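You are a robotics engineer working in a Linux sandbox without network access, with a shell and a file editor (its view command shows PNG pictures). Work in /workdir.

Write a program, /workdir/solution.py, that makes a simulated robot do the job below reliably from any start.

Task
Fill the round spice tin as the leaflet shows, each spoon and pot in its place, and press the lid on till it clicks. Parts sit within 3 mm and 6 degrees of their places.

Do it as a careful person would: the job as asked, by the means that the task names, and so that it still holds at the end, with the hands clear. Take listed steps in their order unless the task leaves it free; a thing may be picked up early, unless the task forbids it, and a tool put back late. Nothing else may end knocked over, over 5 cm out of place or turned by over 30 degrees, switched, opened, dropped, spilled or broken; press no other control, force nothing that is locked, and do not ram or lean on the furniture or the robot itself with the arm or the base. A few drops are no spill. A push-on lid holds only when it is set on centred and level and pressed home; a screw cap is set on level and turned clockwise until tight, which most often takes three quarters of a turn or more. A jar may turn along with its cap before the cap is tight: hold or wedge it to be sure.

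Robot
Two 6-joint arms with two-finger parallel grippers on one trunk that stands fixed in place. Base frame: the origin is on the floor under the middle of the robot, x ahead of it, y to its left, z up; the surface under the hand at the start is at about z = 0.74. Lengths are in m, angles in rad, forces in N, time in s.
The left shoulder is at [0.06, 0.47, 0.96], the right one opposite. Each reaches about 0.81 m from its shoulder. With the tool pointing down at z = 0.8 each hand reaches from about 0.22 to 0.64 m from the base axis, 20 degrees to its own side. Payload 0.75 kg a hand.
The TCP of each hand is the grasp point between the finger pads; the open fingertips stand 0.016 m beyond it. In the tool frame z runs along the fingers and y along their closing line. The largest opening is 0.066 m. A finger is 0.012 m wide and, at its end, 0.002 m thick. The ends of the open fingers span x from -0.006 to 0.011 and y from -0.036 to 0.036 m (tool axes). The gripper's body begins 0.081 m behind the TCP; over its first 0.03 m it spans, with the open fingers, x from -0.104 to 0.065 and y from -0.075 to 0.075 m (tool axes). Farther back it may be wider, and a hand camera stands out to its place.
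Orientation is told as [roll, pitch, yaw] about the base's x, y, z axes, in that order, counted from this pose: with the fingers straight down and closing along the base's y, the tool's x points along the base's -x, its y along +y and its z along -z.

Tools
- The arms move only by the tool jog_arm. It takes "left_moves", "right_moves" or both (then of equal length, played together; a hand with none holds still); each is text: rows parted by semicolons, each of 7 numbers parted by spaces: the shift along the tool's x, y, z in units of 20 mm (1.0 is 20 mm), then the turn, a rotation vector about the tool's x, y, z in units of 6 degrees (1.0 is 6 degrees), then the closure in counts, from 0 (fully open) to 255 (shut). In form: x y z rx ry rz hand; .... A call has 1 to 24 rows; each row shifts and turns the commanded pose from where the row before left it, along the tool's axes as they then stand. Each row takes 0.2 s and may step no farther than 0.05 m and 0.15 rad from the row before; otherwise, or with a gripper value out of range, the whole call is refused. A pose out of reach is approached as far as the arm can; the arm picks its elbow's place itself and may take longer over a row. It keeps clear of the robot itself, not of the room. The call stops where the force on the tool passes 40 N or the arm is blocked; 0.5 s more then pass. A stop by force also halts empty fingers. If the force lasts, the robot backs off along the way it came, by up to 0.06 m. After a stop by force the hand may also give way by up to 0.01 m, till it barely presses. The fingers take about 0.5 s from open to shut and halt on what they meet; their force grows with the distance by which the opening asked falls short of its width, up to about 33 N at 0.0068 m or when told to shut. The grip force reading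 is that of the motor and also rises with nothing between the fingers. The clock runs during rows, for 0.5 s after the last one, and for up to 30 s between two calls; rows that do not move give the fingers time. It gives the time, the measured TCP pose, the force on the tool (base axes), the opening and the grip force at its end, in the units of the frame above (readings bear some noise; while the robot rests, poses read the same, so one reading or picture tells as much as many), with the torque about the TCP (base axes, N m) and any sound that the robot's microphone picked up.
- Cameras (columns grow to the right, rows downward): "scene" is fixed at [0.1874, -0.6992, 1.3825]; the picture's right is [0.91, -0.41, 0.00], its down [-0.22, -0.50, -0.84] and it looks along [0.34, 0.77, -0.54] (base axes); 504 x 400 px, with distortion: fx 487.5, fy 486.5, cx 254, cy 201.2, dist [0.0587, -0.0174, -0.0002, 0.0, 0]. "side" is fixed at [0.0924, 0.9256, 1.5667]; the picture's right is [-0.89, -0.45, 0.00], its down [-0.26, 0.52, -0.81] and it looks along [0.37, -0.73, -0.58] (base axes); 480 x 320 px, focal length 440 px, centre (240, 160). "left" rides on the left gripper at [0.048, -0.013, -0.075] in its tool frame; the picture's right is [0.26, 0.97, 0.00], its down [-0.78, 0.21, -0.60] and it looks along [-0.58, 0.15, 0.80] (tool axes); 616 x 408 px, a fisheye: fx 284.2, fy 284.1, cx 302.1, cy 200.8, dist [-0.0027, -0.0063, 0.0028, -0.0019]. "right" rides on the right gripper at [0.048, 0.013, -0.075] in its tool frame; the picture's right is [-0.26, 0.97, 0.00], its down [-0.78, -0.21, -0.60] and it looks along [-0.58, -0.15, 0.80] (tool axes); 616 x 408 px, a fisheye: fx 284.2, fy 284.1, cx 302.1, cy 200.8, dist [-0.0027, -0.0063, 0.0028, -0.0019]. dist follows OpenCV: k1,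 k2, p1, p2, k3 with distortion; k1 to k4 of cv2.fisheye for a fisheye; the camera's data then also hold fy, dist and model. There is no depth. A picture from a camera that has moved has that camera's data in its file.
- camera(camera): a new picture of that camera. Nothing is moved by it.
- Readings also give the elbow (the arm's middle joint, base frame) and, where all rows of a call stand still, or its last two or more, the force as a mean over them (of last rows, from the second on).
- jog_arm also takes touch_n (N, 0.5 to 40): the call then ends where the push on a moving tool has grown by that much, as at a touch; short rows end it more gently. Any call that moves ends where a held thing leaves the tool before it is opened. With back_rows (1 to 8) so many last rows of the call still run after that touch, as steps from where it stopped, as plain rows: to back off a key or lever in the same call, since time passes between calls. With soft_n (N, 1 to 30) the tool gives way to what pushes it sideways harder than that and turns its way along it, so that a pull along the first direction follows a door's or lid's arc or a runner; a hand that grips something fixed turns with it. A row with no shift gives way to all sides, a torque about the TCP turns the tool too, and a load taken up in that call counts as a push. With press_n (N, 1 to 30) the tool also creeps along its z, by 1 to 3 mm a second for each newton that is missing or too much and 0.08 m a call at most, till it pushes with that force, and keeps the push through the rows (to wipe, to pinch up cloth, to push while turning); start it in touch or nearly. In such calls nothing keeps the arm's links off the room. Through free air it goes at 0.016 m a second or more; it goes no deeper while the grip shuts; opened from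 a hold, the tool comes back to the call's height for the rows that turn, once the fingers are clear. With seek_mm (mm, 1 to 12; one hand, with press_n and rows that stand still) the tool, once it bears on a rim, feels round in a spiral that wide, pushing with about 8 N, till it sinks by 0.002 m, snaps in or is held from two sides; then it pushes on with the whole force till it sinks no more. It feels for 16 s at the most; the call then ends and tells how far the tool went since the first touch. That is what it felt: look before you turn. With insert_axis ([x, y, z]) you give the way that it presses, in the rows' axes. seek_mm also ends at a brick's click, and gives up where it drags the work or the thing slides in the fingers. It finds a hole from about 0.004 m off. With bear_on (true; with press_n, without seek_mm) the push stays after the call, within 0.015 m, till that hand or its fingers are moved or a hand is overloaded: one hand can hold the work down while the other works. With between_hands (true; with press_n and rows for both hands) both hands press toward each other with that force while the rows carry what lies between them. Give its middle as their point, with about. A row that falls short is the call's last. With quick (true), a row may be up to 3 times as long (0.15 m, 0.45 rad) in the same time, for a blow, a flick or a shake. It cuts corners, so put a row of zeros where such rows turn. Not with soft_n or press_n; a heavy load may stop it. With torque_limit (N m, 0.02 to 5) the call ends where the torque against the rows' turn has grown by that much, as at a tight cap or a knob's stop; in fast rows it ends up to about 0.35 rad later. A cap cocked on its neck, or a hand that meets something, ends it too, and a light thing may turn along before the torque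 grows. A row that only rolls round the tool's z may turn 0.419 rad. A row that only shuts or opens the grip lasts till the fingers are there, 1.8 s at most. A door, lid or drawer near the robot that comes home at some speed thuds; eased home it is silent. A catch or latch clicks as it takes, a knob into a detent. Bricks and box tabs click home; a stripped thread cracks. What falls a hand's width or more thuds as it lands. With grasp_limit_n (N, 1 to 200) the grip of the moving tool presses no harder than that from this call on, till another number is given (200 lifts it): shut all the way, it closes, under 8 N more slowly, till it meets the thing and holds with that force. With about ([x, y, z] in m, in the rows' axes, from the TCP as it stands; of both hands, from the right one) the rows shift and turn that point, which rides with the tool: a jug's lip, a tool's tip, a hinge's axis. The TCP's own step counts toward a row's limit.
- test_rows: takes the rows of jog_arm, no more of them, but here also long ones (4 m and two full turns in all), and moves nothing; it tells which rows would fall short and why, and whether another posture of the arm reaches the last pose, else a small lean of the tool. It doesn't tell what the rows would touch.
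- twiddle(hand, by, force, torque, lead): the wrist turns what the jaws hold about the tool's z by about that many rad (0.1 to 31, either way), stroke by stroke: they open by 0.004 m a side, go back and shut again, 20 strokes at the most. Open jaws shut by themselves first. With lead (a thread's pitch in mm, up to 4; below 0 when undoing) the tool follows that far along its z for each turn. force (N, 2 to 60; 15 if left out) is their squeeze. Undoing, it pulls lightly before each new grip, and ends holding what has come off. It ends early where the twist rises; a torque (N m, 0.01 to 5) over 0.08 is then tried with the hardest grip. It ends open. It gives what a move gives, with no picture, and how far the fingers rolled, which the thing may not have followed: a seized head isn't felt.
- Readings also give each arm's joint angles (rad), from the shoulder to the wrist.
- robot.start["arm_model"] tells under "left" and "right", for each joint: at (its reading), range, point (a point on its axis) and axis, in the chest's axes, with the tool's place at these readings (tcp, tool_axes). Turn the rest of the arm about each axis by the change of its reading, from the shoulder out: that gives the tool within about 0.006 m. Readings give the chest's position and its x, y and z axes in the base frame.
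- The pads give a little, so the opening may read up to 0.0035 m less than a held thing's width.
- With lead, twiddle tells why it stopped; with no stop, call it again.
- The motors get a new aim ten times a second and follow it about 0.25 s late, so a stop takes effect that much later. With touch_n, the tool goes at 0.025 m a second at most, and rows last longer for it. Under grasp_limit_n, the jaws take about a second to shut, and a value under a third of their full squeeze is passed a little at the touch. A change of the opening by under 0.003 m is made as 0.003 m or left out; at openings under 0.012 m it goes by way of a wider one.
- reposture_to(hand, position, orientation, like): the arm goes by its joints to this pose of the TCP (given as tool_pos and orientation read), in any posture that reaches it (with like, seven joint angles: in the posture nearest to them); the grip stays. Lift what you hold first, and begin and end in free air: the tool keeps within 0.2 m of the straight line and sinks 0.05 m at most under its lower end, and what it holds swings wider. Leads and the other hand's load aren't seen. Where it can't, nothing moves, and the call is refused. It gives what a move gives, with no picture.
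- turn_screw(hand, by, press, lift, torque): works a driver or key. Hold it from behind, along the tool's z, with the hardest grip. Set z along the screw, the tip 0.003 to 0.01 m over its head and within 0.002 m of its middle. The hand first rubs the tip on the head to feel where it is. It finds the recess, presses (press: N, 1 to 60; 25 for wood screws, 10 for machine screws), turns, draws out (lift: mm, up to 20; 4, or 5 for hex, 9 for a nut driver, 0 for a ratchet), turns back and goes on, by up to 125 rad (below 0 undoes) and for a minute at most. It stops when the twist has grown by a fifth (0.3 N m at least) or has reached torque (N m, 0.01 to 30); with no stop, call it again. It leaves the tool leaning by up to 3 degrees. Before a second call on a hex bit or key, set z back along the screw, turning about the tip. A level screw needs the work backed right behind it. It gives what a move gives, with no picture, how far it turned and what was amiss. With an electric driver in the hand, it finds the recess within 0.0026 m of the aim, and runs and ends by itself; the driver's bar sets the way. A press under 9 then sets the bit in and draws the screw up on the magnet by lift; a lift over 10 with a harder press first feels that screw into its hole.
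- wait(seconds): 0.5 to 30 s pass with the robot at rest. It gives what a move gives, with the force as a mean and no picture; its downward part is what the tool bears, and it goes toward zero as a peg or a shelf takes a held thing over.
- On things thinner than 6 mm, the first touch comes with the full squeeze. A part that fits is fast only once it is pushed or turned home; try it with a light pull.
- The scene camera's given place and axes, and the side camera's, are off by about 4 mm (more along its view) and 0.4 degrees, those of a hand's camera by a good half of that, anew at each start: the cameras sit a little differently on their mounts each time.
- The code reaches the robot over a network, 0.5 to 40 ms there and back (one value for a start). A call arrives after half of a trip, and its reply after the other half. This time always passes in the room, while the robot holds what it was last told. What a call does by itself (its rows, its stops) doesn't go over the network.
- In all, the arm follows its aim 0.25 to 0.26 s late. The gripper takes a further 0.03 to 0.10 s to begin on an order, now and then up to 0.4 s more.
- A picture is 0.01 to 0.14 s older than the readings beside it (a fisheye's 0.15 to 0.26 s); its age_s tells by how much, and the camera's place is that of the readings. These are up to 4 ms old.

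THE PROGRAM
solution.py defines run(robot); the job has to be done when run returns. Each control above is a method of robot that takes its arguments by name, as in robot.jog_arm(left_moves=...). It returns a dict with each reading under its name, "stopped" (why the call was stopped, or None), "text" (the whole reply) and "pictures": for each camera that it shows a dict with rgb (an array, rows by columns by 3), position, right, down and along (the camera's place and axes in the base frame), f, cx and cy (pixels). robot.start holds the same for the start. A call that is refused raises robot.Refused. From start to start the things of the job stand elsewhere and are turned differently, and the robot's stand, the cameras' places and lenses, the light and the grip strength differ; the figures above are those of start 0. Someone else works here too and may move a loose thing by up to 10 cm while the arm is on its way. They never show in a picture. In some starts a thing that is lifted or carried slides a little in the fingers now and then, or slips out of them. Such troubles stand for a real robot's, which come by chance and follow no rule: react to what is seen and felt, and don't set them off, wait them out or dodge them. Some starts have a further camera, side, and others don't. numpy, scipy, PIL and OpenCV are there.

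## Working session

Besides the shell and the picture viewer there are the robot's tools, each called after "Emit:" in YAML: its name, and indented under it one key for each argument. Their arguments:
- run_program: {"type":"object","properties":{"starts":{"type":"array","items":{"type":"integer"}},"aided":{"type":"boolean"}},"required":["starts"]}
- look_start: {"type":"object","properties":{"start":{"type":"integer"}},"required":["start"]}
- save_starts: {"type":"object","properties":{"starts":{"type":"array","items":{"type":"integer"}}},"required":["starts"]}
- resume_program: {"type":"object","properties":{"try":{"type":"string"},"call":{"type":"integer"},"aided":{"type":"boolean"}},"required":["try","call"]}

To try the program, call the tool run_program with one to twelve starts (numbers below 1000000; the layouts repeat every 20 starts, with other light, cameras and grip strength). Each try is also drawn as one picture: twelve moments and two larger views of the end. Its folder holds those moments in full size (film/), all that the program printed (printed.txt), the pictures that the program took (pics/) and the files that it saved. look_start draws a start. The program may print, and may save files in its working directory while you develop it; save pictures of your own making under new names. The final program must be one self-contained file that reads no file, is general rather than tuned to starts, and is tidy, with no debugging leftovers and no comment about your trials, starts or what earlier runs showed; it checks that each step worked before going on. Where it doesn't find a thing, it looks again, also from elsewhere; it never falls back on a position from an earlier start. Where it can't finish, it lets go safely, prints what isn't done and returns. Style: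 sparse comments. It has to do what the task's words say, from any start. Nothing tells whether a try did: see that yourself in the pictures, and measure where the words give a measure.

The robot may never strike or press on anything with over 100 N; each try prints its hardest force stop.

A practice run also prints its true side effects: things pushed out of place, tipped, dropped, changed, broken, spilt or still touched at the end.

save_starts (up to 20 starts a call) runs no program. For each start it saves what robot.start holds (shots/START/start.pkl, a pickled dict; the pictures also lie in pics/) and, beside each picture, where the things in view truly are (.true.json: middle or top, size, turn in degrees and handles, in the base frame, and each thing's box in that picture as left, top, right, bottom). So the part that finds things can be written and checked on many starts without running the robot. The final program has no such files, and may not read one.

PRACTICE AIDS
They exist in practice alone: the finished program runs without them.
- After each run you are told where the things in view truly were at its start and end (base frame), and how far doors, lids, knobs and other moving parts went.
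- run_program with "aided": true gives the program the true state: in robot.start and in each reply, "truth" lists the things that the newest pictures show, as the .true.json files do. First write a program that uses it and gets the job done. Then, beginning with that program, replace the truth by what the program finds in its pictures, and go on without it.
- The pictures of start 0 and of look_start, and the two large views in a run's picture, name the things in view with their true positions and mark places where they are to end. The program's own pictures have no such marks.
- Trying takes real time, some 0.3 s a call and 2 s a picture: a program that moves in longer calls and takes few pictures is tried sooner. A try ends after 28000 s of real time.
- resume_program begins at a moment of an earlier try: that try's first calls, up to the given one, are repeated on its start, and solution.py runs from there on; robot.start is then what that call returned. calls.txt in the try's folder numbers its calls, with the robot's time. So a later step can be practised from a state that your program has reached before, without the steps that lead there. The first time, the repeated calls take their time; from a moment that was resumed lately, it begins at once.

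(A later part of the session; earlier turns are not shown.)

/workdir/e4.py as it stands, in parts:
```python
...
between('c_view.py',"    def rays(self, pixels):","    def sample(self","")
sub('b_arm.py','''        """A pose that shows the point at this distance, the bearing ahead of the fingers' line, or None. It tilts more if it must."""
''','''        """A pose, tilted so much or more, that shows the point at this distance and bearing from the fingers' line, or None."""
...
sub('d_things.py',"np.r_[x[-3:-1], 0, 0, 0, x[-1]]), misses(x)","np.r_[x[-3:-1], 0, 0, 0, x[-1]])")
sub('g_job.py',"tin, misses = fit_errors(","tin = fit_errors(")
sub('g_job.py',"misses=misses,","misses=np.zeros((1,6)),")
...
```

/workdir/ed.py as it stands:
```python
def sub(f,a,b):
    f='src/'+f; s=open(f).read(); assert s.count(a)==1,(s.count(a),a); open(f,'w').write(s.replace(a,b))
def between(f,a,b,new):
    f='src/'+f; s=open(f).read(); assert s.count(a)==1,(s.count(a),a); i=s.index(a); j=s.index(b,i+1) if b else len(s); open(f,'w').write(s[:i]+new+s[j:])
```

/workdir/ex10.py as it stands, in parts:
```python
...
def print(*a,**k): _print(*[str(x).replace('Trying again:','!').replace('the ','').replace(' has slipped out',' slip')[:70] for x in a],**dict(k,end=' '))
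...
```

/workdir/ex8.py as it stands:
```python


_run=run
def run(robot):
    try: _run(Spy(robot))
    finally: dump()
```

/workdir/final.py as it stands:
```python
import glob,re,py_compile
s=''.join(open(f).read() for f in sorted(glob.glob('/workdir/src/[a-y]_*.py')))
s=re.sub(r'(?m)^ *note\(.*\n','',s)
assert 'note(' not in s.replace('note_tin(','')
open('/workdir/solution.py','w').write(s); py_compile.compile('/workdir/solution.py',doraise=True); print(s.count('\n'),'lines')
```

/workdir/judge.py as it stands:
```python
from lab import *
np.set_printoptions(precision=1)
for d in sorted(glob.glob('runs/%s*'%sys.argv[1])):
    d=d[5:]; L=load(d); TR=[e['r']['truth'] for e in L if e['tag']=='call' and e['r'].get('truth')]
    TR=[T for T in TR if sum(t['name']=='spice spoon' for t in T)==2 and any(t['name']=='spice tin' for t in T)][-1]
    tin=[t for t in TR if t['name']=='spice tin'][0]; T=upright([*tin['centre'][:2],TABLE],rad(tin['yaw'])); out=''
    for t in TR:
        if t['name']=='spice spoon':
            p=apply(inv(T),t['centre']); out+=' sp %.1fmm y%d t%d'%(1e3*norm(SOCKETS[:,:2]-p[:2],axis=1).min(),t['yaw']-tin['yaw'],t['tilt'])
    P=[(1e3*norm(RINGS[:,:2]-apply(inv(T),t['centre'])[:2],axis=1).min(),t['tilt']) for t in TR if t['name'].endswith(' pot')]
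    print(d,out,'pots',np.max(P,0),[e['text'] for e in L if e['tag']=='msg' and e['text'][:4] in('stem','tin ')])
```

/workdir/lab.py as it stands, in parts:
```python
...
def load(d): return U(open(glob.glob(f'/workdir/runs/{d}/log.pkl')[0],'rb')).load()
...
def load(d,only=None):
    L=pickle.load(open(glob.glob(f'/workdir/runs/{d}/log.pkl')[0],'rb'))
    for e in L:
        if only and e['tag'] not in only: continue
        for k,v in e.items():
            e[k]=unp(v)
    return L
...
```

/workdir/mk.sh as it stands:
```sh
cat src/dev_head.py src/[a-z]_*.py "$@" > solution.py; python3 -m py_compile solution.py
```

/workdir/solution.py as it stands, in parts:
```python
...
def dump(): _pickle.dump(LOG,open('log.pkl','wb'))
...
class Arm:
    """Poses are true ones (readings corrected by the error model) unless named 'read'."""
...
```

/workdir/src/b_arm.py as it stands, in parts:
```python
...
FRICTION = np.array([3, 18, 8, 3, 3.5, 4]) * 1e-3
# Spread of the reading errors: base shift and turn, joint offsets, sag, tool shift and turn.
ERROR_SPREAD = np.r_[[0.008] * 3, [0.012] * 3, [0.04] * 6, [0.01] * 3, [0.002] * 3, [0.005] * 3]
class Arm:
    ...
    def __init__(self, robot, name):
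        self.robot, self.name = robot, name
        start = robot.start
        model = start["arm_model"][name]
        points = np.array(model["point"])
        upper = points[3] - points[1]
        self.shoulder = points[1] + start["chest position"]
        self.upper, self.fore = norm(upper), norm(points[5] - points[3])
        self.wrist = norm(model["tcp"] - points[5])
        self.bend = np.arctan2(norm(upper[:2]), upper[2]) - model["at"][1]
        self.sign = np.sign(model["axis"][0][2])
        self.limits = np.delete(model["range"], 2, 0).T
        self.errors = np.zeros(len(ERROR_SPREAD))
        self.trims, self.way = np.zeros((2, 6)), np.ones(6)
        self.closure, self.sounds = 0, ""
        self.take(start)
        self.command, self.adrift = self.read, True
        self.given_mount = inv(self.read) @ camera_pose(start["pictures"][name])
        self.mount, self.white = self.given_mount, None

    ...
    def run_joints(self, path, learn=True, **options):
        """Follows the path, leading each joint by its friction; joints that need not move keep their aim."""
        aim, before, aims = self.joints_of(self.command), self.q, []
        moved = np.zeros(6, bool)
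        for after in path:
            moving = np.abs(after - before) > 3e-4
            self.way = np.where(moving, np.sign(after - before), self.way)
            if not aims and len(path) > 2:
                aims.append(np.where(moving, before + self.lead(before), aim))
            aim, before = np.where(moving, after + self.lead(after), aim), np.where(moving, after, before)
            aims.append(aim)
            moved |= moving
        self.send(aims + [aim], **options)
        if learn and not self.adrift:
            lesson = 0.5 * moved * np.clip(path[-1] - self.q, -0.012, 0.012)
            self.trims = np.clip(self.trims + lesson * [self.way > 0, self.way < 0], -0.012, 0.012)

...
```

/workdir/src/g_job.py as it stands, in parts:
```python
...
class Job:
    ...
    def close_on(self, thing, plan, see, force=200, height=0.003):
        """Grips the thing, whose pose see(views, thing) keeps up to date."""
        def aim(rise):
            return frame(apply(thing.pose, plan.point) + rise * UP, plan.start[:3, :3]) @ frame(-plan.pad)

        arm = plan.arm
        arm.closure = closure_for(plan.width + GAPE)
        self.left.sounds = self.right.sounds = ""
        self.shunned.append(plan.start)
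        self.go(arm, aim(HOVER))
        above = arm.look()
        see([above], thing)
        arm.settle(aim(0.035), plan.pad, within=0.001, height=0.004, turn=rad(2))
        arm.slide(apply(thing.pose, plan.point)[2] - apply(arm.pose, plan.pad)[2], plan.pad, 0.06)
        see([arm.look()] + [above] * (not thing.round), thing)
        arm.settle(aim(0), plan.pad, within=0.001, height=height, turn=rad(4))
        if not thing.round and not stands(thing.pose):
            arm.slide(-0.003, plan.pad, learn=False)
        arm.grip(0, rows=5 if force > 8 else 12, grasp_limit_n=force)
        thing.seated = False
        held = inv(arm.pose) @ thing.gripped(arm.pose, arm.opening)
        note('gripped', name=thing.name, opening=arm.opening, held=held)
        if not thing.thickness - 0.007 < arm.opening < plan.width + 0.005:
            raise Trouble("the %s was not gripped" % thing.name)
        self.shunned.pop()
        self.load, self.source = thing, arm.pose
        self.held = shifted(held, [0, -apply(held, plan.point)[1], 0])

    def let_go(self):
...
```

```bash
cd /workdir && python3 judge.py 043 | cut -c1-75; python3 lv.py 043_start106 t | grep -v " tin \| pot" | tail -48 | cut -c1-170
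```

```text
043_start100  sp 0.8mm y1 t0 sp 1.5mm y-1 t0 pots [1.2 0. ] ['tin again [0.
043_start101  sp 1.9mm y0 t0 sp 1.9mm y2 t0 pots [1.6 0. ] ['tin again [-0.
043_start102  sp 0.3mm y0 t0 sp 1.4mm y-1 t0 pots [1. 0.] ['tin again [0.1 
043_start103  sp 1.1mm y-1 t0 sp 2.1mm y0 t0 pots [1.7 0. ] ['tin again [-0
043_start104  sp 0.3mm y1 t0 sp 1.2mm y0 t0 pots [1. 0.] ['tin again [0.1 0
043_start106  sp 0.5mm y0 t0 sp 0.9mm y-2 t0 pots [1.3 0. ] ['tin again [ 0
922 # 635 MSG assign lid [0.54]
949 # 656 gripped 0.0484
950 # 656 MSG turn 230 merit -3.1 az 163
982 # 681 down [ 3.1 -1.1  1.5] lean 3.5
1009 # 700 gripped 0.0488
1010 # 700 MSG turn 70 merit -2.6 az -77
1012 # 702 jog_arm left 1241.0 stopped in row 6 (left hand): the held thing left the tool; the commanded pose is now the measured one [399.   24.1 875.4] [ 4.9 -6.2  1.4]
1013 # 702 MSG the left arm was stopped: stopped in row 6 (left hand): the held thing left the tool; the commanded pose is now the measured one
1060 # 741 fit lid 0.65/163 n1 [ 646.7 -113.1  740. ] yaw -0 lean 0.2 d [ 2.3 -0.3  0. ] | err [5.7 6.8 0. ] yaw 88 tilt 0
1061 # 741 fit lid 0.63/129 n1 [ 646.2 -113.1  740.1] yaw -0 lean 0.1 d [ 1.8 -0.3  0.1] | err [5.2 6.8 0.1] yaw 88 tilt 0
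1062 # 741 fit lid 0.64/158 n1 [ 645.4 -111.6  739.6] yaw 0 lean 0.4 d [ 1.   1.2 -0.4] | err [ 4.2  8.4 -0.4] yaw 88 tilt 0
1063 # 741 fit lid 0.19/41 n1 [585.1 307.  740.1] yaw 2 lean 0.6 d [4.3 1.  0.1] | err [-56.  426.7   0.1] yaw 88 tilt 0
1064 # 741 fit lid 0.18/35 n1 [583.7 307.7 740.3] yaw 3 lean 2.1 d [2.9 1.7 0.3] | err [-58.5 427.5   0.3] yaw 88 tilt 0
1065 # 741 fit lid 0.18/26 n1 [583.3 307.6 740.1] yaw 0 lean 0.4 d [2.5 1.6 0.1] | err [-57.8 427.4   0.1] yaw 88 tilt 0
1066 # 741 MSG assign lid [0.5]
1081 # 750 gripped 0.0488
1082 # 750 MSG turn 160 merit -2.4 az -78
1107 # 768 down [0.4 0.1 0.8] lean 1.1
1131 # 784 gripped 0.0488
1132 # 784 MSG turn 330 merit -0.7 az -97
1159 # 804 down [-0.5  3.4 10.3] lean 0.3
1175 # 815 down [-0.6  0.7 -0.3] lean 1.6
1244 # 841 fit spoon 0.56/73 n8 [ 362.9 -171.4  744.6] yaw -97 lean 0.4 d [ 0.2 -0.1  1.2] | err [5.9 5.4 0.6] yaw -97 tilt 0
1245 # 841 SITS spoon [ 0.1 -0.3  1.2] [ 0.4 -0.3  0.1]
1249 # 841 fit spoon 0.63/85 n8 [332.3 -99.  745.1] yaw -97 lean 1.0 d [-0.2  0.   1.6] | err [5.3 4.5 1.1] yaw -99 tilt 0
1250 # 841 SITS spoon [-0.3 -0.4  1.6] [ 0.9 -0.3  0. ]
1251 # 841 PLAN lid right merit -2.2 tilt 44 az -0 -> -47 tilt 44
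1256 # 845 fit lid 0.55/94 n1 [ 647.3 -112.9  739.1] yaw -0 lean 0.4 d [ 0.6  0.2 -0.9] | err [ 6.1  7.1 -0.9] yaw 88 tilt 0
1261 # 849 fit lid 0.59/83 n1 [ 647.3 -112.7  739.4] yaw 0 lean 0.7 d [0.1 0.2 0.2] | err [ 5.9  7.3 -0.6] yaw 88 tilt 0
1267 # 854 gripped 0.027
1268 # 854 MSG turn 50 merit -0.2 az -49
1274 # 858 fit lid 0.47/67 n45 [366.4 -63.6 827.3] yaw -47 lean 6.4 d [ 2.5 -2.4  0.6] | err [ 5.9  5.8 -0.9] yaw 41 tilt 7
1280 # 862 fit lid 0.42/63 n45 [ 410.  -114.1  789.1] yaw -47 lean 1.4 d [-2.4  2.   3.3] | err [ 6.7  4.2 -0.9] yaw 42 tilt 1
1303 # 884 MSG the right arm did not come to its place
1313 # 888 MSG turn 60 merit -0.1 az -39
1320 # 893 fit lid 0.50/72 n45 [360.9 -68.2 825.8] yaw -37 lean 1.7 d [-4.2  3.1  0.9] | err [ 5.5  5.1 -1.2] yaw 51 tilt 2
1326 # 897 fit lid 0.47/69 n45 [ 413.1 -115.2  795.2] yaw -37 lean 1.6 d [-1.4  1.3 -0.2] | err [ 6.7  4.5 -1.8] yaw 51 tilt 2
1341 # 911 MSG the right arm did not come to its place
1351 # 915 MSG turn 70 merit -0.1 az -29
1358 # 920 fit lid 0.42/60 n45 [356.8 -77.9 826.2] yaw -27 lean 1.3 d [ 0.1  0.1 -0. ] | err [ 6.2  5.5 -1.9] yaw 61 tilt 2
1364 # 924 fit lid 0.48/69 n45 [ 412.5 -113.4  795.7] yaw -27 lean 1.4 d [-2.3  1.2 -0.1] | err [ 6.9  5.3 -1.3] yaw 61 tilt 2
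1388 # 946 fit lid 0.51/58 n45 [ 409.7 -108.2  778.2] yaw -27 lean 3.5 d [-2.5  1.3  0. ] | err [ 6.3  5.1 -0.9] yaw 61 tilt 3
1389 # 946 down [-3.6  0.7  3.4] lean 3.5
1405 # 958 fit lid 0.69/323 n1 [ 409.9 -108.2  778. ] yaw -25 lean 2.9 d [-0.7  0.7  3.7] | err [ 6.6  4.8 -1. ] yaw 61 tilt 3
1406 # 958 SITS lid [-1.7  1.6  3.6] [-3.1 -0.8 72.5]
1412 # 961 fit lid 0.78/131 n1 [ 409.6 -108.4  778. ] yaw -24 lean 3.0 d [-0.9  0.8  3.5] | err [ 6.3  4.7 -1. ] yaw 61 tilt 3
1413 # 961 SITS lid [-2.   1.8  3.5] [-3.2 -0.6 73.1]
1420 # 968 jog_arm right 1666.0 None [ 409.6 -112.1  854.1] [-0.3 -1.6 21.2] 0.0 []
```

```bash
cd /workdir && cat > an107.py <<'EOF'
from lv import *
run=sys.argv[1]; a,b=int(sys.argv[2]),int(sys.argv[3]); name=sys.argv[4]
L=load(run,['x']); np.set_printoptions(precision=1,suppress=True)
for e in L:
    if e['tag']=='call' and a<=e['n']<=b and e['name']=='jog_arm':
        r=e['r']; h='left' if 'left_moves' in e['kw'] else 'right'
        tr=r.get('truth',[]); tin=[t for t in tr if t['name']=='spice tin']; th=[t for t in tr if t['name']==name]
        print(e['n'],h[0],(1e3*np.array(r[h+'_tool_pos'])).round(1),np.array(r[h+'_force']),(1e3*np.delete(r[h+'_joint angles'],2)).astype(int),tin and th and ((1e3*(np.array(th[0]['centre'])-tin[0]['centre'])).round(0),th[0]['tilt']))
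EOF
python3 an107.py 043_start106 860 884 'spice tin lid'; python3 an107.py 043_start106 898 911 'spice tin lid'
```

```text
860 r [ 413.7 -118.8  864.8] [ 0.1 -0.3 -0.1] [1056  824 1154 -738 1559 2053] (array([ 0., -4., 61.]), 1)
863 r [ 413.3 -113.6  876.6] [ -5.1 -10.1   0.1] [1063  827 1112 -745 1599 2040] (array([ 1.,  1., 72.]), 1)
864 r [ 413.4 -113.5  876.7] [-5.2 -9.2 -1.7] [1063  827 1110 -745 1599 2040] (array([ 1.,  1., 73.]), 1)
865 r [ 413.4 -113.3  876.7] [-4.7 -8.4 -2.1] [1063  827 1110 -745 1599 2040] (array([ 1.,  1., 73.]), 1)
866 r [ 413.4 -113.2  876.8] [-2.8 -5.6 -1.6] [1065  827 1110 -745 1599 2040] (array([ 1.,  1., 73.]), 1)
867 r [ 413.4 -113.2  876.7] [-2.4 -4.6 -0.5] [1065  827 1110 -747 1599 2040] (array([ 1.,  1., 73.]), 1)
868 r [ 413.4 -113.1  876.7] [-2.4 -4.  -0.1] [1065  827 1108 -747 1599 2040] (array([ 1.,  1., 73.]), 1)
869 r [ 413.2 -112.9  876.7] [-1.8 -4.5 -0.6] [1065  829 1108 -747 1599 2040] (array([ 1.,  1., 73.]), 1)
870 r [ 413.1 -113.   876.6] [ 2.4  3.6 -0.8] [1065  829 1110 -747 1599 2040] (array([ 1.,  1., 72.]), 1)
871 r [ 413.  -113.1  876.5] [ 0.2  0.5 -1.8] [1065  829 1110 -747 1599 2040] (array([ 0.,  1., 72.]), 1)
872 r [ 413.7 -113.4  860.1] [-0.6 -2.3  0.6] [1065  860 1110 -750 1583 2049] (array([ 1.,  1., 56.]), 2)
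873 r [ 410.3 -109.9  864.5] [-2.2 -3.8 -1.1] [1084  862 1110 -785 1599 2086] (array([-1.,  3., 60.]), 3)
874 r [ 410.3 -109.9  864.4] [-1.1 -3.7 -0.9] [1084  864 1110 -785 1599 2086] (array([-1.,  3., 60.]), 3)
875 r [ 410.2 -109.9  864.3] [-2.  -3.5  0.1] [1084  864 1110 -785 1599 2086] (array([-1.,  3., 60.]), 3)
876 r [ 410.1 -109.9  864.2] [-1.1 -4.  -0.5] [1084  864 1110 -785 1600 2086] (array([-1.,  3., 60.]), 3)
877 r [ 410.1 -109.9  864.1] [-1.9 -3.9  0. ] [1084  864 1110 -785 1600 2086] (array([-1.,  3., 60.]), 3)
878 r [ 410.  -109.9  864. ] [-1.2 -3.2 -0.5] [1086  864 1110 -785 1600 2086] (array([-1.,  3., 59.]), 3)
879 r [ 410.  -109.9  864.2] [-0.5 -2.8  0.1] [1086  864 1110 -785 1600 2086] (array([-1.,  3., 59.]), 3)
880 r [ 409.7 -110.4  864.5] [-4.8 -8.6  0.6] [1086  866 1110 -785 1604 2086] (array([-2.,  2., 60.]), 3)
881 r [ 409.7 -110.4  864.6] [-4.5 -8.7 -0.6] [1086  866 1108 -785 1606 2086] (array([-2.,  2., 60.]), 3)
882 r [ 409.8 -110.3  864.6] [-4.3 -8.9 -0.6] [1086  866 1108 -787 1606 2086] (array([-2.,  2., 60.]), 3)
883 r [ 409.8 -110.3  864.6] [-1.9 -4.  -0.5] [1086  866 1108 -787 1606 2086] (array([-2.,  2., 60.]), 3)
884 r [ 409.8 -110.3  864.5] [-1.5 -4.2  0.3] [1086  866 1108 -787 1606 2086] (array([-2.,  2., 60.]), 3)
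898 r [ 417.7 -117.8  879.4] [-4.6 -8.5 -1.6] [1045  714 1278 -738 1415 1936] (array([ 1., -1., 73.]), 1)
899 r [ 416.4 -115.7  861.6] [-4.  -7.7  0.2] [1049  750 1274 -740 1398 1953] (array([-1.,  1., 55.]), 2)
900 r [ 413.2 -110.7  868.6] [-1.1 -1.2 -1. ] [1077  752 1274 -792 1419 1995] (array([-2.,  5., 62.]), 4)
901 r [ 413.4 -111.3  869.2] [-3.2 -5.9 -0.9] [1077  752 1274 -796 1424 2000] (array([-2.,  4., 62.]), 4)
902 r [ 413.9 -111.6  869.3] [-2.  -3.8 -0.3] [1077  752 1274 -798 1424 2000] (array([-1.,  3., 62.]), 4)
903 r [ 414.3 -112.1  869.3] [-1.4 -3.  -1. ] [1075  752 1274 -798 1424 2000] (array([-1.,  3., 62.]), 4)
904 r [ 414.3 -112.2  869.2] [-2.4 -2.8  0.3] [1075  752 1274 -798 1424 2000] (array([-1.,  3., 62.]), 4)
905 r [ 414.4 -112.3  869.1] [-0.6 -2.8  0.1] [1075  754 1274 -798 1424 2000] (array([ 0.,  3., 62.]), 4)
906 r [ 414.4 -112.4  869. ] [-1.3 -2.7 -0.5] [1075  754 1274 -798 1424 2000] (array([ 0.,  3., 62.]), 4)
907 r [ 414.5 -112.4  868.9] [-1.5 -2.6 -1. ] [1075  754 1274 -798 1424 2000] (array([ 0.,  3., 62.]), 4)
908 r [ 414.5 -112.5  868.8] [-1.4 -2.2 -1. ] [1075  754 1274 -798 1424 2000] (array([ 0.,  3., 62.]), 4)
909 r [ 414.6 -112.5  868.8] [-1.6 -1.9  0. ] [1075  754 1274 -798 1424 2000] (array([ 0.,  2., 62.]), 4)
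910 r [ 414.7 -112.5  868.9] [-1.4 -2.7  0.1] [1075  754 1274 -798 1424 2000] (array([ 0.,  2., 62.]), 4)
911 r [ 414.7 -112.6  868.8] [-1.4 -2.4  0.2] [1073  754 1274 -798 1424 2000] (array([ 0.,  2., 61.]), 4)
```

```bash
cd /workdir && grep -c "did not come" runs/0[34]*/printed.txt | grep -v ":0"; ls -d runs/0[34]* | wc -l; cat rp.py; cat > an108.py <<'EOF'
import sys,pickle,numpy as np
from lv import load
import solution as S
EOF
cat src/z_dev.py
```

```text
runs/032_start58/printed.txt:1
runs/037_start106/printed.txt:1
runs/037_start113/printed.txt:1
runs/043_start106/printed.txt:2
65
import pickle,sys,time,importlib.util
sp=importlib.util.spec_from_file_location('sol','/workdir/solution.py'); S=importlib.util.module_from_spec(sp); sp.loader.exec_module(S)
class End(BaseException): pass
class R:
    class Refused(Exception): pass
    def __init__(s,run):
        L=pickle.load(open('runs/%s/log.pkl'%run,'rb')); s.start=L[0]['r']; s.calls=[e for e in L if e['tag']=='call'][::-1]; s.t=time.process_time(); s.worst=[]
    def __getattr__(s,k):
        def g(**kw):
            e=s.calls.pop(); s.worst.append((round(time.process_time()-s.t,1),e['n'])); 
            if e['name']!=k or e['kw']!=kw: print('DIFF at',e['n'],k,e['name']); raise End
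            s.t=time.process_time(); return e['r']
        return g
r=R(sys.argv[1])
try: S.run(r)
except End: pass
print(len(r.calls),'left; longest computes',sorted(r.worst)[-5:])


_fi=Fit.__init__
def _init(s,views,outline,pose,*a,**k): s.views,s.guess=views,pose; _fi(s,views,outline,pose,*a,**k)
Fit.__init__=_init
deg=np.degrees
def _on_plane(self, pixels, z):
    d = self.rays(pixels)
    return self.eye + d * ((z - self.eye[2]) / d[..., 2:])
def _rays(self, pixels):
    xy = (np.asarray(pixels, float) - self.centre) / self.focal
    r = angle = norm(xy, axis=-1, keepdims=True)
    for _ in range(4):
        angle = r / np.polyval(self.dist, angle ** 2)
    return np.concatenate([unit(xy) * np.sin(angle), np.cos(angle)], -1) @ self.pose[:3, :3].T
View.on_plane,View.rays=_on_plane,_rays
```

```bash
cd /workdir && python3 final.py >/dev/null && cat > rp2.py <<'EOF'
import pickle,sys,time,importlib.util,numpy as np,io,contextlib
sp=importlib.util.spec_from_file_location('sol','/workdir/solution.py'); S=importlib.util.module_from_spec(sp); sp.loader.exec_module(S)
class End(BaseException): pass
class R:
    class Refused(Exception): pass
    def __init__(s,run):
        L=pickle.load(open('runs/%s/log.pkl'%run,'rb')); s.start=L[0]['r']; s.calls=[e for e in L if e['tag']=='call'][::-1]; s.n=0
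    def __getattr__(s,k):
        def g(**kw):
            e=s.calls.pop(); s.n=e['n']
            if e['name']!=k or e['kw']!=kw: sys.stderr.write('DIFF at %d\n'%e['n']); raise End
            return e['r']
        return g
r=R(sys.argv[1]); OUT=[]; cur=None
_s,_r=S.Arm.settle,S.Arm.run_joints
def settle(a,T,point,**k):
    global cur
    cur=[]; OUT.append((r.n,a.name,k,cur))
    try: _s(a,T,point,**k)
    finally: cur=None
def rj(a,path,*x,**k):
    q0=a.q.copy(); t0=a.trims.copy(); w0=a.way.copy(); _r(a,path,*x,**k)
    if cur is not None: cur.append((path[-1]-q0,a.q-q0,t0,w0,a.way.copy()))
S.Arm.settle,S.Arm.run_joints=settle,rj
try:
    with contextlib.redirect_stdout(io.StringIO()): S.run(r)
except End: pass
pickle.dump(OUT,open('v/settle_%s.pkl'%sys.argv[1],'wb'))
print(sys.argv[1],len(r.calls),np.bincount([len(o[3]) for o in OUT]))
EOF
(for s in 043_start106 043_start100 043_start101 043_start102 042_start92 042_start93 042_start94; do python3 rp2.py $s; done) > v/a.txt 2>&1 &
(for s in 043_start103 043_start104 042_start95 042_start96 042_start97 042_start98 042_start99; do python3 rp2.py $s; done) > v/b.txt 2>&1; wait; cat v/a.txt v/b.txt
```

```text
Still running in the background as job /tmp/bash_jobs.1000/cc30750a48b7 (pid 14141).
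```

```bash
cd /workdir && cat v/a.txt v/b.txt; python3 - <<'EOF'
import pickle,numpy as np,glob
np.set_printoptions(precision=1,suppress=True,linewidth=200)
O=pickle.load(open('v/settle_043_start106.pkl','rb'))
for n,h,k,c in O:
    if len(c)>=12:
        print(n,h,k)
        for want,got,t,w0,w in c: print((1e3*want).round(1),(1e3*got).round(1),(1e3*np.where(w>0,*t)).round(0)*w)
EOF
```

```text
043_start106 0 [13 24 12  9  4  2  2  3  0  3  0  0  2]
043_start100 0 [10 17 13 12  3  3  2]
043_start101 0 [ 5 18 12  9  9  6  0  1]
043_start102 0 [ 6 17 11  9 10  1  1]
042_start92 0 [ 8 15 17 13  3  4  1  1]
042_start93 0 [ 8 19  9 11  3  3  2]
042_start94 0 [ 8 23  9  7  5  4]
043_start103 0 [12 16 16 11  4  1  3]
043_start104 0 [ 7 19 14  8  5  2  1  1]
042_start95 0 [ 7 18 16 11  4  3  1]
042_start96 0 [ 7 18 14 13  2  1  4  0  1]
042_start97 0 [ 7 18 17  3  5  2  0  1]
042_start98 0 [13 15 16  6  5  0  1]
042_start99 0 [ 9 20 15 10  4  3]
872 right {'within': 0.0006, 'height': 0.003, 'turn': np.float64(0.08726646259971647)}
[ 19.7   0.    0.  -46.7  25.1  34.8] [ 19.9   3.2  -0.7 -34.8  16.7  36.8] [ -1. -12.  11.  12.  12.  -5.]
[  0.    0.    0.  -12.9   8.8   0. ] [ 0.4  1.  -0.4 -1.5  0.9  0.7] [ -1. -12.  11.  12.  12.  -6.]
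[  0.    0.    0.  -12.3   8.4   0. ] [ 0.1  0.3 -0.3  0.2  0.5 -1.1] [ -1. -12.  11.  12.  12.  -6.]
[  0.    0.    0.  -12.9   8.    0. ] [ 0.2 -0.   0.4  0.1 -0.2  0.4] [ -1. -12.  11.  12.  12.  -6.]
[  0.    0.    0.  -13.3   7.9   0. ] [ 0.   0.2  0.   0.  -0.1  0.1] [ -1. -12.  11.  12.  12.  -6.]
[  0.    0.    0.  -13.3   7.9   0. ] [ 0.   0.7 -1.   0.5  1.1 -0.2] [ -1. -12.  11.  12.  12.  -6.]
[  0.    0.    0.  -13.8   7.7   0. ] [ 0.  -0.3 -0.1 -0.   0.3 -0.3] [ -1. -12.  11.  12.  12.  -6.]
[  0.    0.    0.  -13.8   7.7   0. ] [ 0.2 -0.1  0.3 -0.5  3.1 -0.9] [ -1. -12.  11.  12.  12.  -6.]
[  0.    0.    0.  -13.8   4.2   0. ] [ 0.4  0.6 -0.5 -1.6  1.2  0.4] [ -1. -12.  11.  12.  12.  -6.]
[  0.    0.    0.  -13.2   3.9   0. ] [-0.3  1.6 -3.1  0.7  2.2  0. ] [ -1. -12.  11.  12.  12.  -6.]
[  0.    0.    0.  -13.    4.4   0. ] [0. 0. 0. 0. 0. 0.] [ -1. -12.  11.  12.  12.  -6.]
[  0.    0.    0.  -12.2   0.    0. ] [ 0.   0.2  0.   0.  -0.1  0.1] [ -1. -12.  11.  12.  12.  -6.]
899 right {'within': 0.0006, 'height': 0.003, 'turn': np.float64(0.08726646259971647)}
[ 24.    0.    0.  -59.   31.4  40. ] [ 27.    1.7  -0.2 -52.   20.8  40.4] [ -1. -12.  12.  12.  12.  -3.]
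[-2.3  0.   0.  -8.7 12.5  1.3] [ 0.1  1.  -1.6 -2.9  5.2  5.2] [ -1. -12.  12.  12.  12.  -3.]
[-2.3  0.   0.  -5.8  8.9 -4.5] [-0.6  0.4  0.  -2.1  0.2  0.3] [  1. -12.  12.  12.  12.  -0.]
[ 0.   0.   0.  -7.  11.1  0. ] [-1.3  0.8 -1.5  0.7  1.8 -0.1] [  2. -12.  12.  12.  12.   2.]
[ 0.   0.   0.  -4.6  9.4  0. ] [ 0.1 -1.7  3.7 -1.3 -3.5  0.3] [  2. -12.  12.  12.  12.   2.]
[ 0.   0.   0.  -4.4  9.1  0. ] [-0.3  0.   0.3 -0.1 -0.4  0.1] [  2. -12.  12.  12.  12.   2.]
[ 0.   0.   0.  -3.8  8.8  0. ] [-0.2  1.2 -1.9  0.8  2.1 -0.8] [  2. -12.  12.  12.  12.   2.]
[ 0.   0.   0.  -3.9  8.1  0. ] [-0.2  0.3 -0.2 -0.1 -0.2 -0.1] [  2. -12.  12.  12.  12.   2.]
[0.  0.  0.  0.  7.9 0. ] [ 0.4  0.5  0.5 -1.8  0.4  1.4] [  2. -12.  12.  12.  12.   2.]
[0.  0.  0.  0.  7.3 0. ] [-0.2  0.2 -0.3 -0.  -0.  -0.2] [  2. -12.  12.  12.  12.   2.]
[0.  0.  0.  0.  7.4 0. ] [-0.2 -0.  -0.4 -0.   0.1 -0.4] [  2. -12.  12.  12.  12.   2.]
[0.  0.  0.  0.  7.5 0. ] [-0.2  1.2 -1.9  0.8  2.1 -0.8] [  2. -12.  12.  12.  12.   2.]
```

```bash
cd /workdir && python3 - <<'EOF'
import pickle,numpy as np,glob
np.set_printoptions(precision=2,suppress=True,linewidth=200)
sat=np.zeros(6);tot=np.zeros(6); lsat=np.zeros(6); ltot=np.zeros(6)
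for f in sorted(glob.glob('v/settle_*.pkl')):
    O=pickle.load(open(f,'rb')); N=len(O); s0=np.zeros(6)
    for i,(n,h,k,c) in enumerate(O):
        for want,got,t,w0,w in c:
            m=abs(want)>3e-4; tr=np.where(w>0,*t); s=m&(abs(tr)>0.0118)&(np.sign(want-got)==np.sign(tr))&(abs(want-got)>0.003)
            if i>=N-4: lsat+=s; ltot+=m
            else: sat+=s; tot+=m; s0+=s
    print(f[9:],s0,[len(o[3]) for o in O[-5:]])
print(sat/tot,lsat/ltot)
O=pickle.load(open('v/settle_043_start106.pkl','rb'))
np.set_printoptions(precision=1)
for n,h,k,c in [o for o in O if len(o[3])==9][:2]:
    print(n,h,k)
    for want,got,t,w0,w in c: print((1e3*want).round(1),(1e3*got).round(1),(1e3*np.where(w>0,*t)).round(0)*w)
EOF
```

```text
042_start92.pkl [0. 0. 0. 3. 1. 0.] [3, 6, 3, 1, 1]
042_start93.pkl [0. 0. 0. 5. 0. 2.] [1, 0, 1, 0, 1]
042_start94.pkl [0. 0. 2. 3. 4. 0.] [2, 3, 1, 2, 1]
042_start95.pkl [0. 0. 0. 0. 0. 0.] [1, 3, 0, 4, 1]
042_start96.pkl [0. 1. 0. 4. 2. 1.] [1, 2, 2, 4, 1]
042_start97.pkl [0. 0. 0. 0. 0. 0.] [1, 0, 0, 7, 2]
042_start98.pkl [0. 0. 0. 0. 2. 2.] [1, 0, 3, 0, 2]
042_start99.pkl [0. 4. 0. 0. 0. 0.] [4, 3, 2, 5, 5]
043_start100.pkl [0. 0. 0. 0. 0. 0.] [1, 1, 2, 0, 1]
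043_start101.pkl [0. 2. 0. 1. 1. 0.] [2, 4, 1, 4, 1]
043_start102.pkl [0. 0. 0. 2. 0. 0.] [2, 0, 4, 4, 1]
043_start103.pkl [0. 8. 0. 1. 0. 0.] [2, 0, 5, 3, 2]
043_start104.pkl [0. 0. 0. 0. 0. 0.] [1, 0, 3, 0, 1]
043_start106.pkl [ 0. 21.  0. 22. 22.  0.] [1, 12, 9, 9, 1]
[0.   0.11 0.02 0.03 0.02 0.01] [0.   0.57  nan 0.17 0.2  0.02]
862 right {'within': 0.001, 'height': 0.004, 'turn': np.float64(0.026179938779914945)}
[  8.9   0.  -42.5 -15.3  47.6  -7.2] [  8.    3.6 -44.4  -6.4  41.9 -13.2] [ -2. -12.  12.  12.  12.   7.]
[ 0.   0.   0.  -8.8  3.   0. ] [ 0.2 -1.1  1.7 -0.8 -2.1  0.5] [ -1. -12.  11.  12.  12.   4.]
[ 0.   0.   0.  -8.4  3.9  0. ] [ 0.2  0.7 -1.3  0.1  0.6 -0.3] [ -1. -12.  11.  12.  12.   4.]
[ 0.   0.   0.  -8.7  4.7  0. ] [ 0.1  0.2 -0.7  0.   0.4 -0.3] [ -1. -12.  11.  12.  12.   4.]
[ 0.   0.   0.  -8.9  5.1  0. ] [ 0.   0.1  0.1  0.  -0.2  0.1] [ -1. -12.  11.  12.  12.   4.]
[ 0.   0.   0.  -8.9  5.1  0. ] [ 0.1  0.3 -0.7  0.   0.3 -0.2] [ -1. -12.  11.  12.  12.   4.]
[ 0.   0.   0.  -9.1  5.5  0. ] [ 0.5  0.3 -0.6  0.2  0.5  0.2] [ -1. -12.  11.  12.  12.   4.]
[  0.    0.    0.  -10.3   6.    0. ] [ 0.5  0.4  0.7 -1.6  0.5  1.2] [ -1. -12.  11.  12.  12.   4.]
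[ 0.   0.   0.  -9.9  5.1  0. ] [-0.2  1.1 -1.7  0.8  2.1 -0.5] [ -1. -12.  11.  12.  12.   4.]
924 right {'within': 0.001, 'height': 0.004, 'turn': np.float64(0.026179938779914945)}
[  0.  -21.    0.   11.    0.   -4.9] [-0.5  1.4  8.3 19.5 -9.2 -6.2] [  0.  12. -10.  -7. -11.   4.]
[  0.  -27.2   0.  -10.    1.1   4.8] [ -0.3   0.1   0.7 -12.1  -1.5   9.1] [  0.  12. -10.  12.  12.  -0.]
[  0.  -27.7   0.    2.5   1.5  -4.6] [ 0.4 -3.1  2.7 -0.1 -1.1  1.5] [  0.  12. -10. -11.  12.   3.]
[  0.  -25.8   0.    1.    0.2  -4. ] [-0.2  0.2 -1.8  2.9  1.7 -0.8] [  0.  12. -10. -10.  12.   6.]
[  0.  -25.1   0.   -0.9   0.1  -4.5] [ 0.1 -0.6  0.1 -0.3  0.2 -3.9] [  0.  12. -10.  11.  12.   8.]
[  0.  -24.6   0.   -0.9  -0.2  -0.3] [ 0.   0.2 -1.5  0.3  1.  -0.9] [  0.  12. -10.  11.  12.   8.]
[  0.  -23.9   0.   -0.8   0.3  -0.1] [-0.2 -1.4  1.4 -0.6 -1.7 -0.7] [  0.  12. -10.  12.  12.   8.]
[ 22.1   0.    0.  -48.1  15.6  48.7] [ 21.5  -1.    1.1 -40.9   7.8  51.1] [ -1.  12. -10.  12.  12.  -2.]
[ 0.   0.   0.  -6.5  7.7  0. ] [ 0.  -0.3 -0.1  0.1  0.3 -0.4] [ -1.  12. -10.  12.  12.  -4.]<stdin>:12: RuntimeWarning: invalid value encountered in divide
```

```bash
cd /workdir && python3 - <<'EOF'
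from ed import *
sub('b_arm.py','''        self.trims, self.way = np.zeros((2, 6)), np.ones(6)
''','''        self.trims, self.most_trim, self.way = np.zeros((2, 6)), TRIM_LIMIT, np.ones(6)
''')
sub('b_arm.py','''[self.way > 0, self.way < 0], -0.012, 0.012)''','''[self.way > 0, self.way < 0], -self.most_trim, self.most_trim)''')
sub('b_arm.py','''# Spread of the reading errors''','''# How far the arm may learn to lead a joint beyond that, with a light load and with a heavy one.
TRIM_LIMIT, LADEN_TRIM_LIMIT = 0.012, 0.026
# Spread of the reading errors''')
sub('g_job.py','''        self.load, self.source = thing, arm.pose
''','''        self.load, self.source = thing, arm.pose
        arm.most_trim = LADEN_TRIM_LIMIT if thing is self.lid else TRIM_LIMIT
''')
EOF
sh mk.sh ex8.py; python3 lv.py 043_start106 t | grep -v " tin \|fit " | sed -n 1,32p | cut -c1-150
```

```text
98 # 76 calib [ 410.5 -106.2  740. ] yaw -98 lean 0.0 [0. 0. 0. 0. 0. 0.]
138 # 108 MSG assign spoon [0.84 0.73]
146 # 108 MSG assign lid [0.54]
148 # 108 PLAN spoon left merit -8.7 tilt 60 az -63 -> -93 tilt 60
161 # 118 gripped 0.0064
176 # 130 gripped 0.0056
177 # 130 MSG stem [ 1.3 -0. ]
178 # 130 PLAN spoon left merit -7.8 tilt 48 az -22 -> -112 tilt 48
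179 # 130 MSG turn 20 merit -4.5 az -83
208 # 151 down [ 1.1 -0.6  6.9] lean 4.9
229 # 167 SITS spoon [0.2 0.1 0.9] [-0.2  0.3 22.4]
231 # 167 PLAN square 50 right merit -13.7 tilt 0 az 82 -> 82 tilt 0
237 # 170 SITS spoon [0.1 0.4 0. ] [-0.8  0.5 21.1]
245 # 174 SITS spoon [0.2 0.4 0.1] [-0.8  0.6 22.5]
250 # 178 gripped 0.0076
251 # 178 MSG stem [0.9 0.8]
269 # 191 SITS spoon [-0.1 -0.3  1.1] [ 0.4 -0.3  0.7]
271 # 191 PLAN spoon left merit -7.8 tilt 48 az -22 -> -112 tilt 48
286 # 203 gripped 0.016
287 # 203 MSG turn 260 merit -4.3 az -117
317 # 225 down [-0.7  0.4  8.7] lean 0.4
339 # 242 SITS spoon [ 0.3 -0.2  1.4] [  0.1   0.5 -97.7]
341 # 242 PLAN square 50 right merit -13.5 tilt 0 az 25 -> 25 tilt 0
347 # 245 SITS spoon [ 0.4 -0.2  0.1] [ -0.5   0.6 -98.3]
356 # 250 SITS spoon [ 0.4 -0.1  0.5] [ -0.2   0.9 -98.6]
358 # 251 gripped 0.0076
359 # 251 MSG stem [ 1.1 -1.1]
376 # 263 SITS spoon [-2.3 -1.4  1.4] [  4.8  -2.5 -59.4]
378 # 263 PLAN square 50 right merit -13.8 tilt 0 az 63 -> 63 tilt 0
384 # 266 SITS spoon [-2.1 -1.3 -0.1] [  3.9  -2.6 -59.2]
393 # 271 SITS spoon [-2.2 -1.3  0.1] [  3.8  -2.4 -59.4]
396 # 273 gripped 0.0084
```

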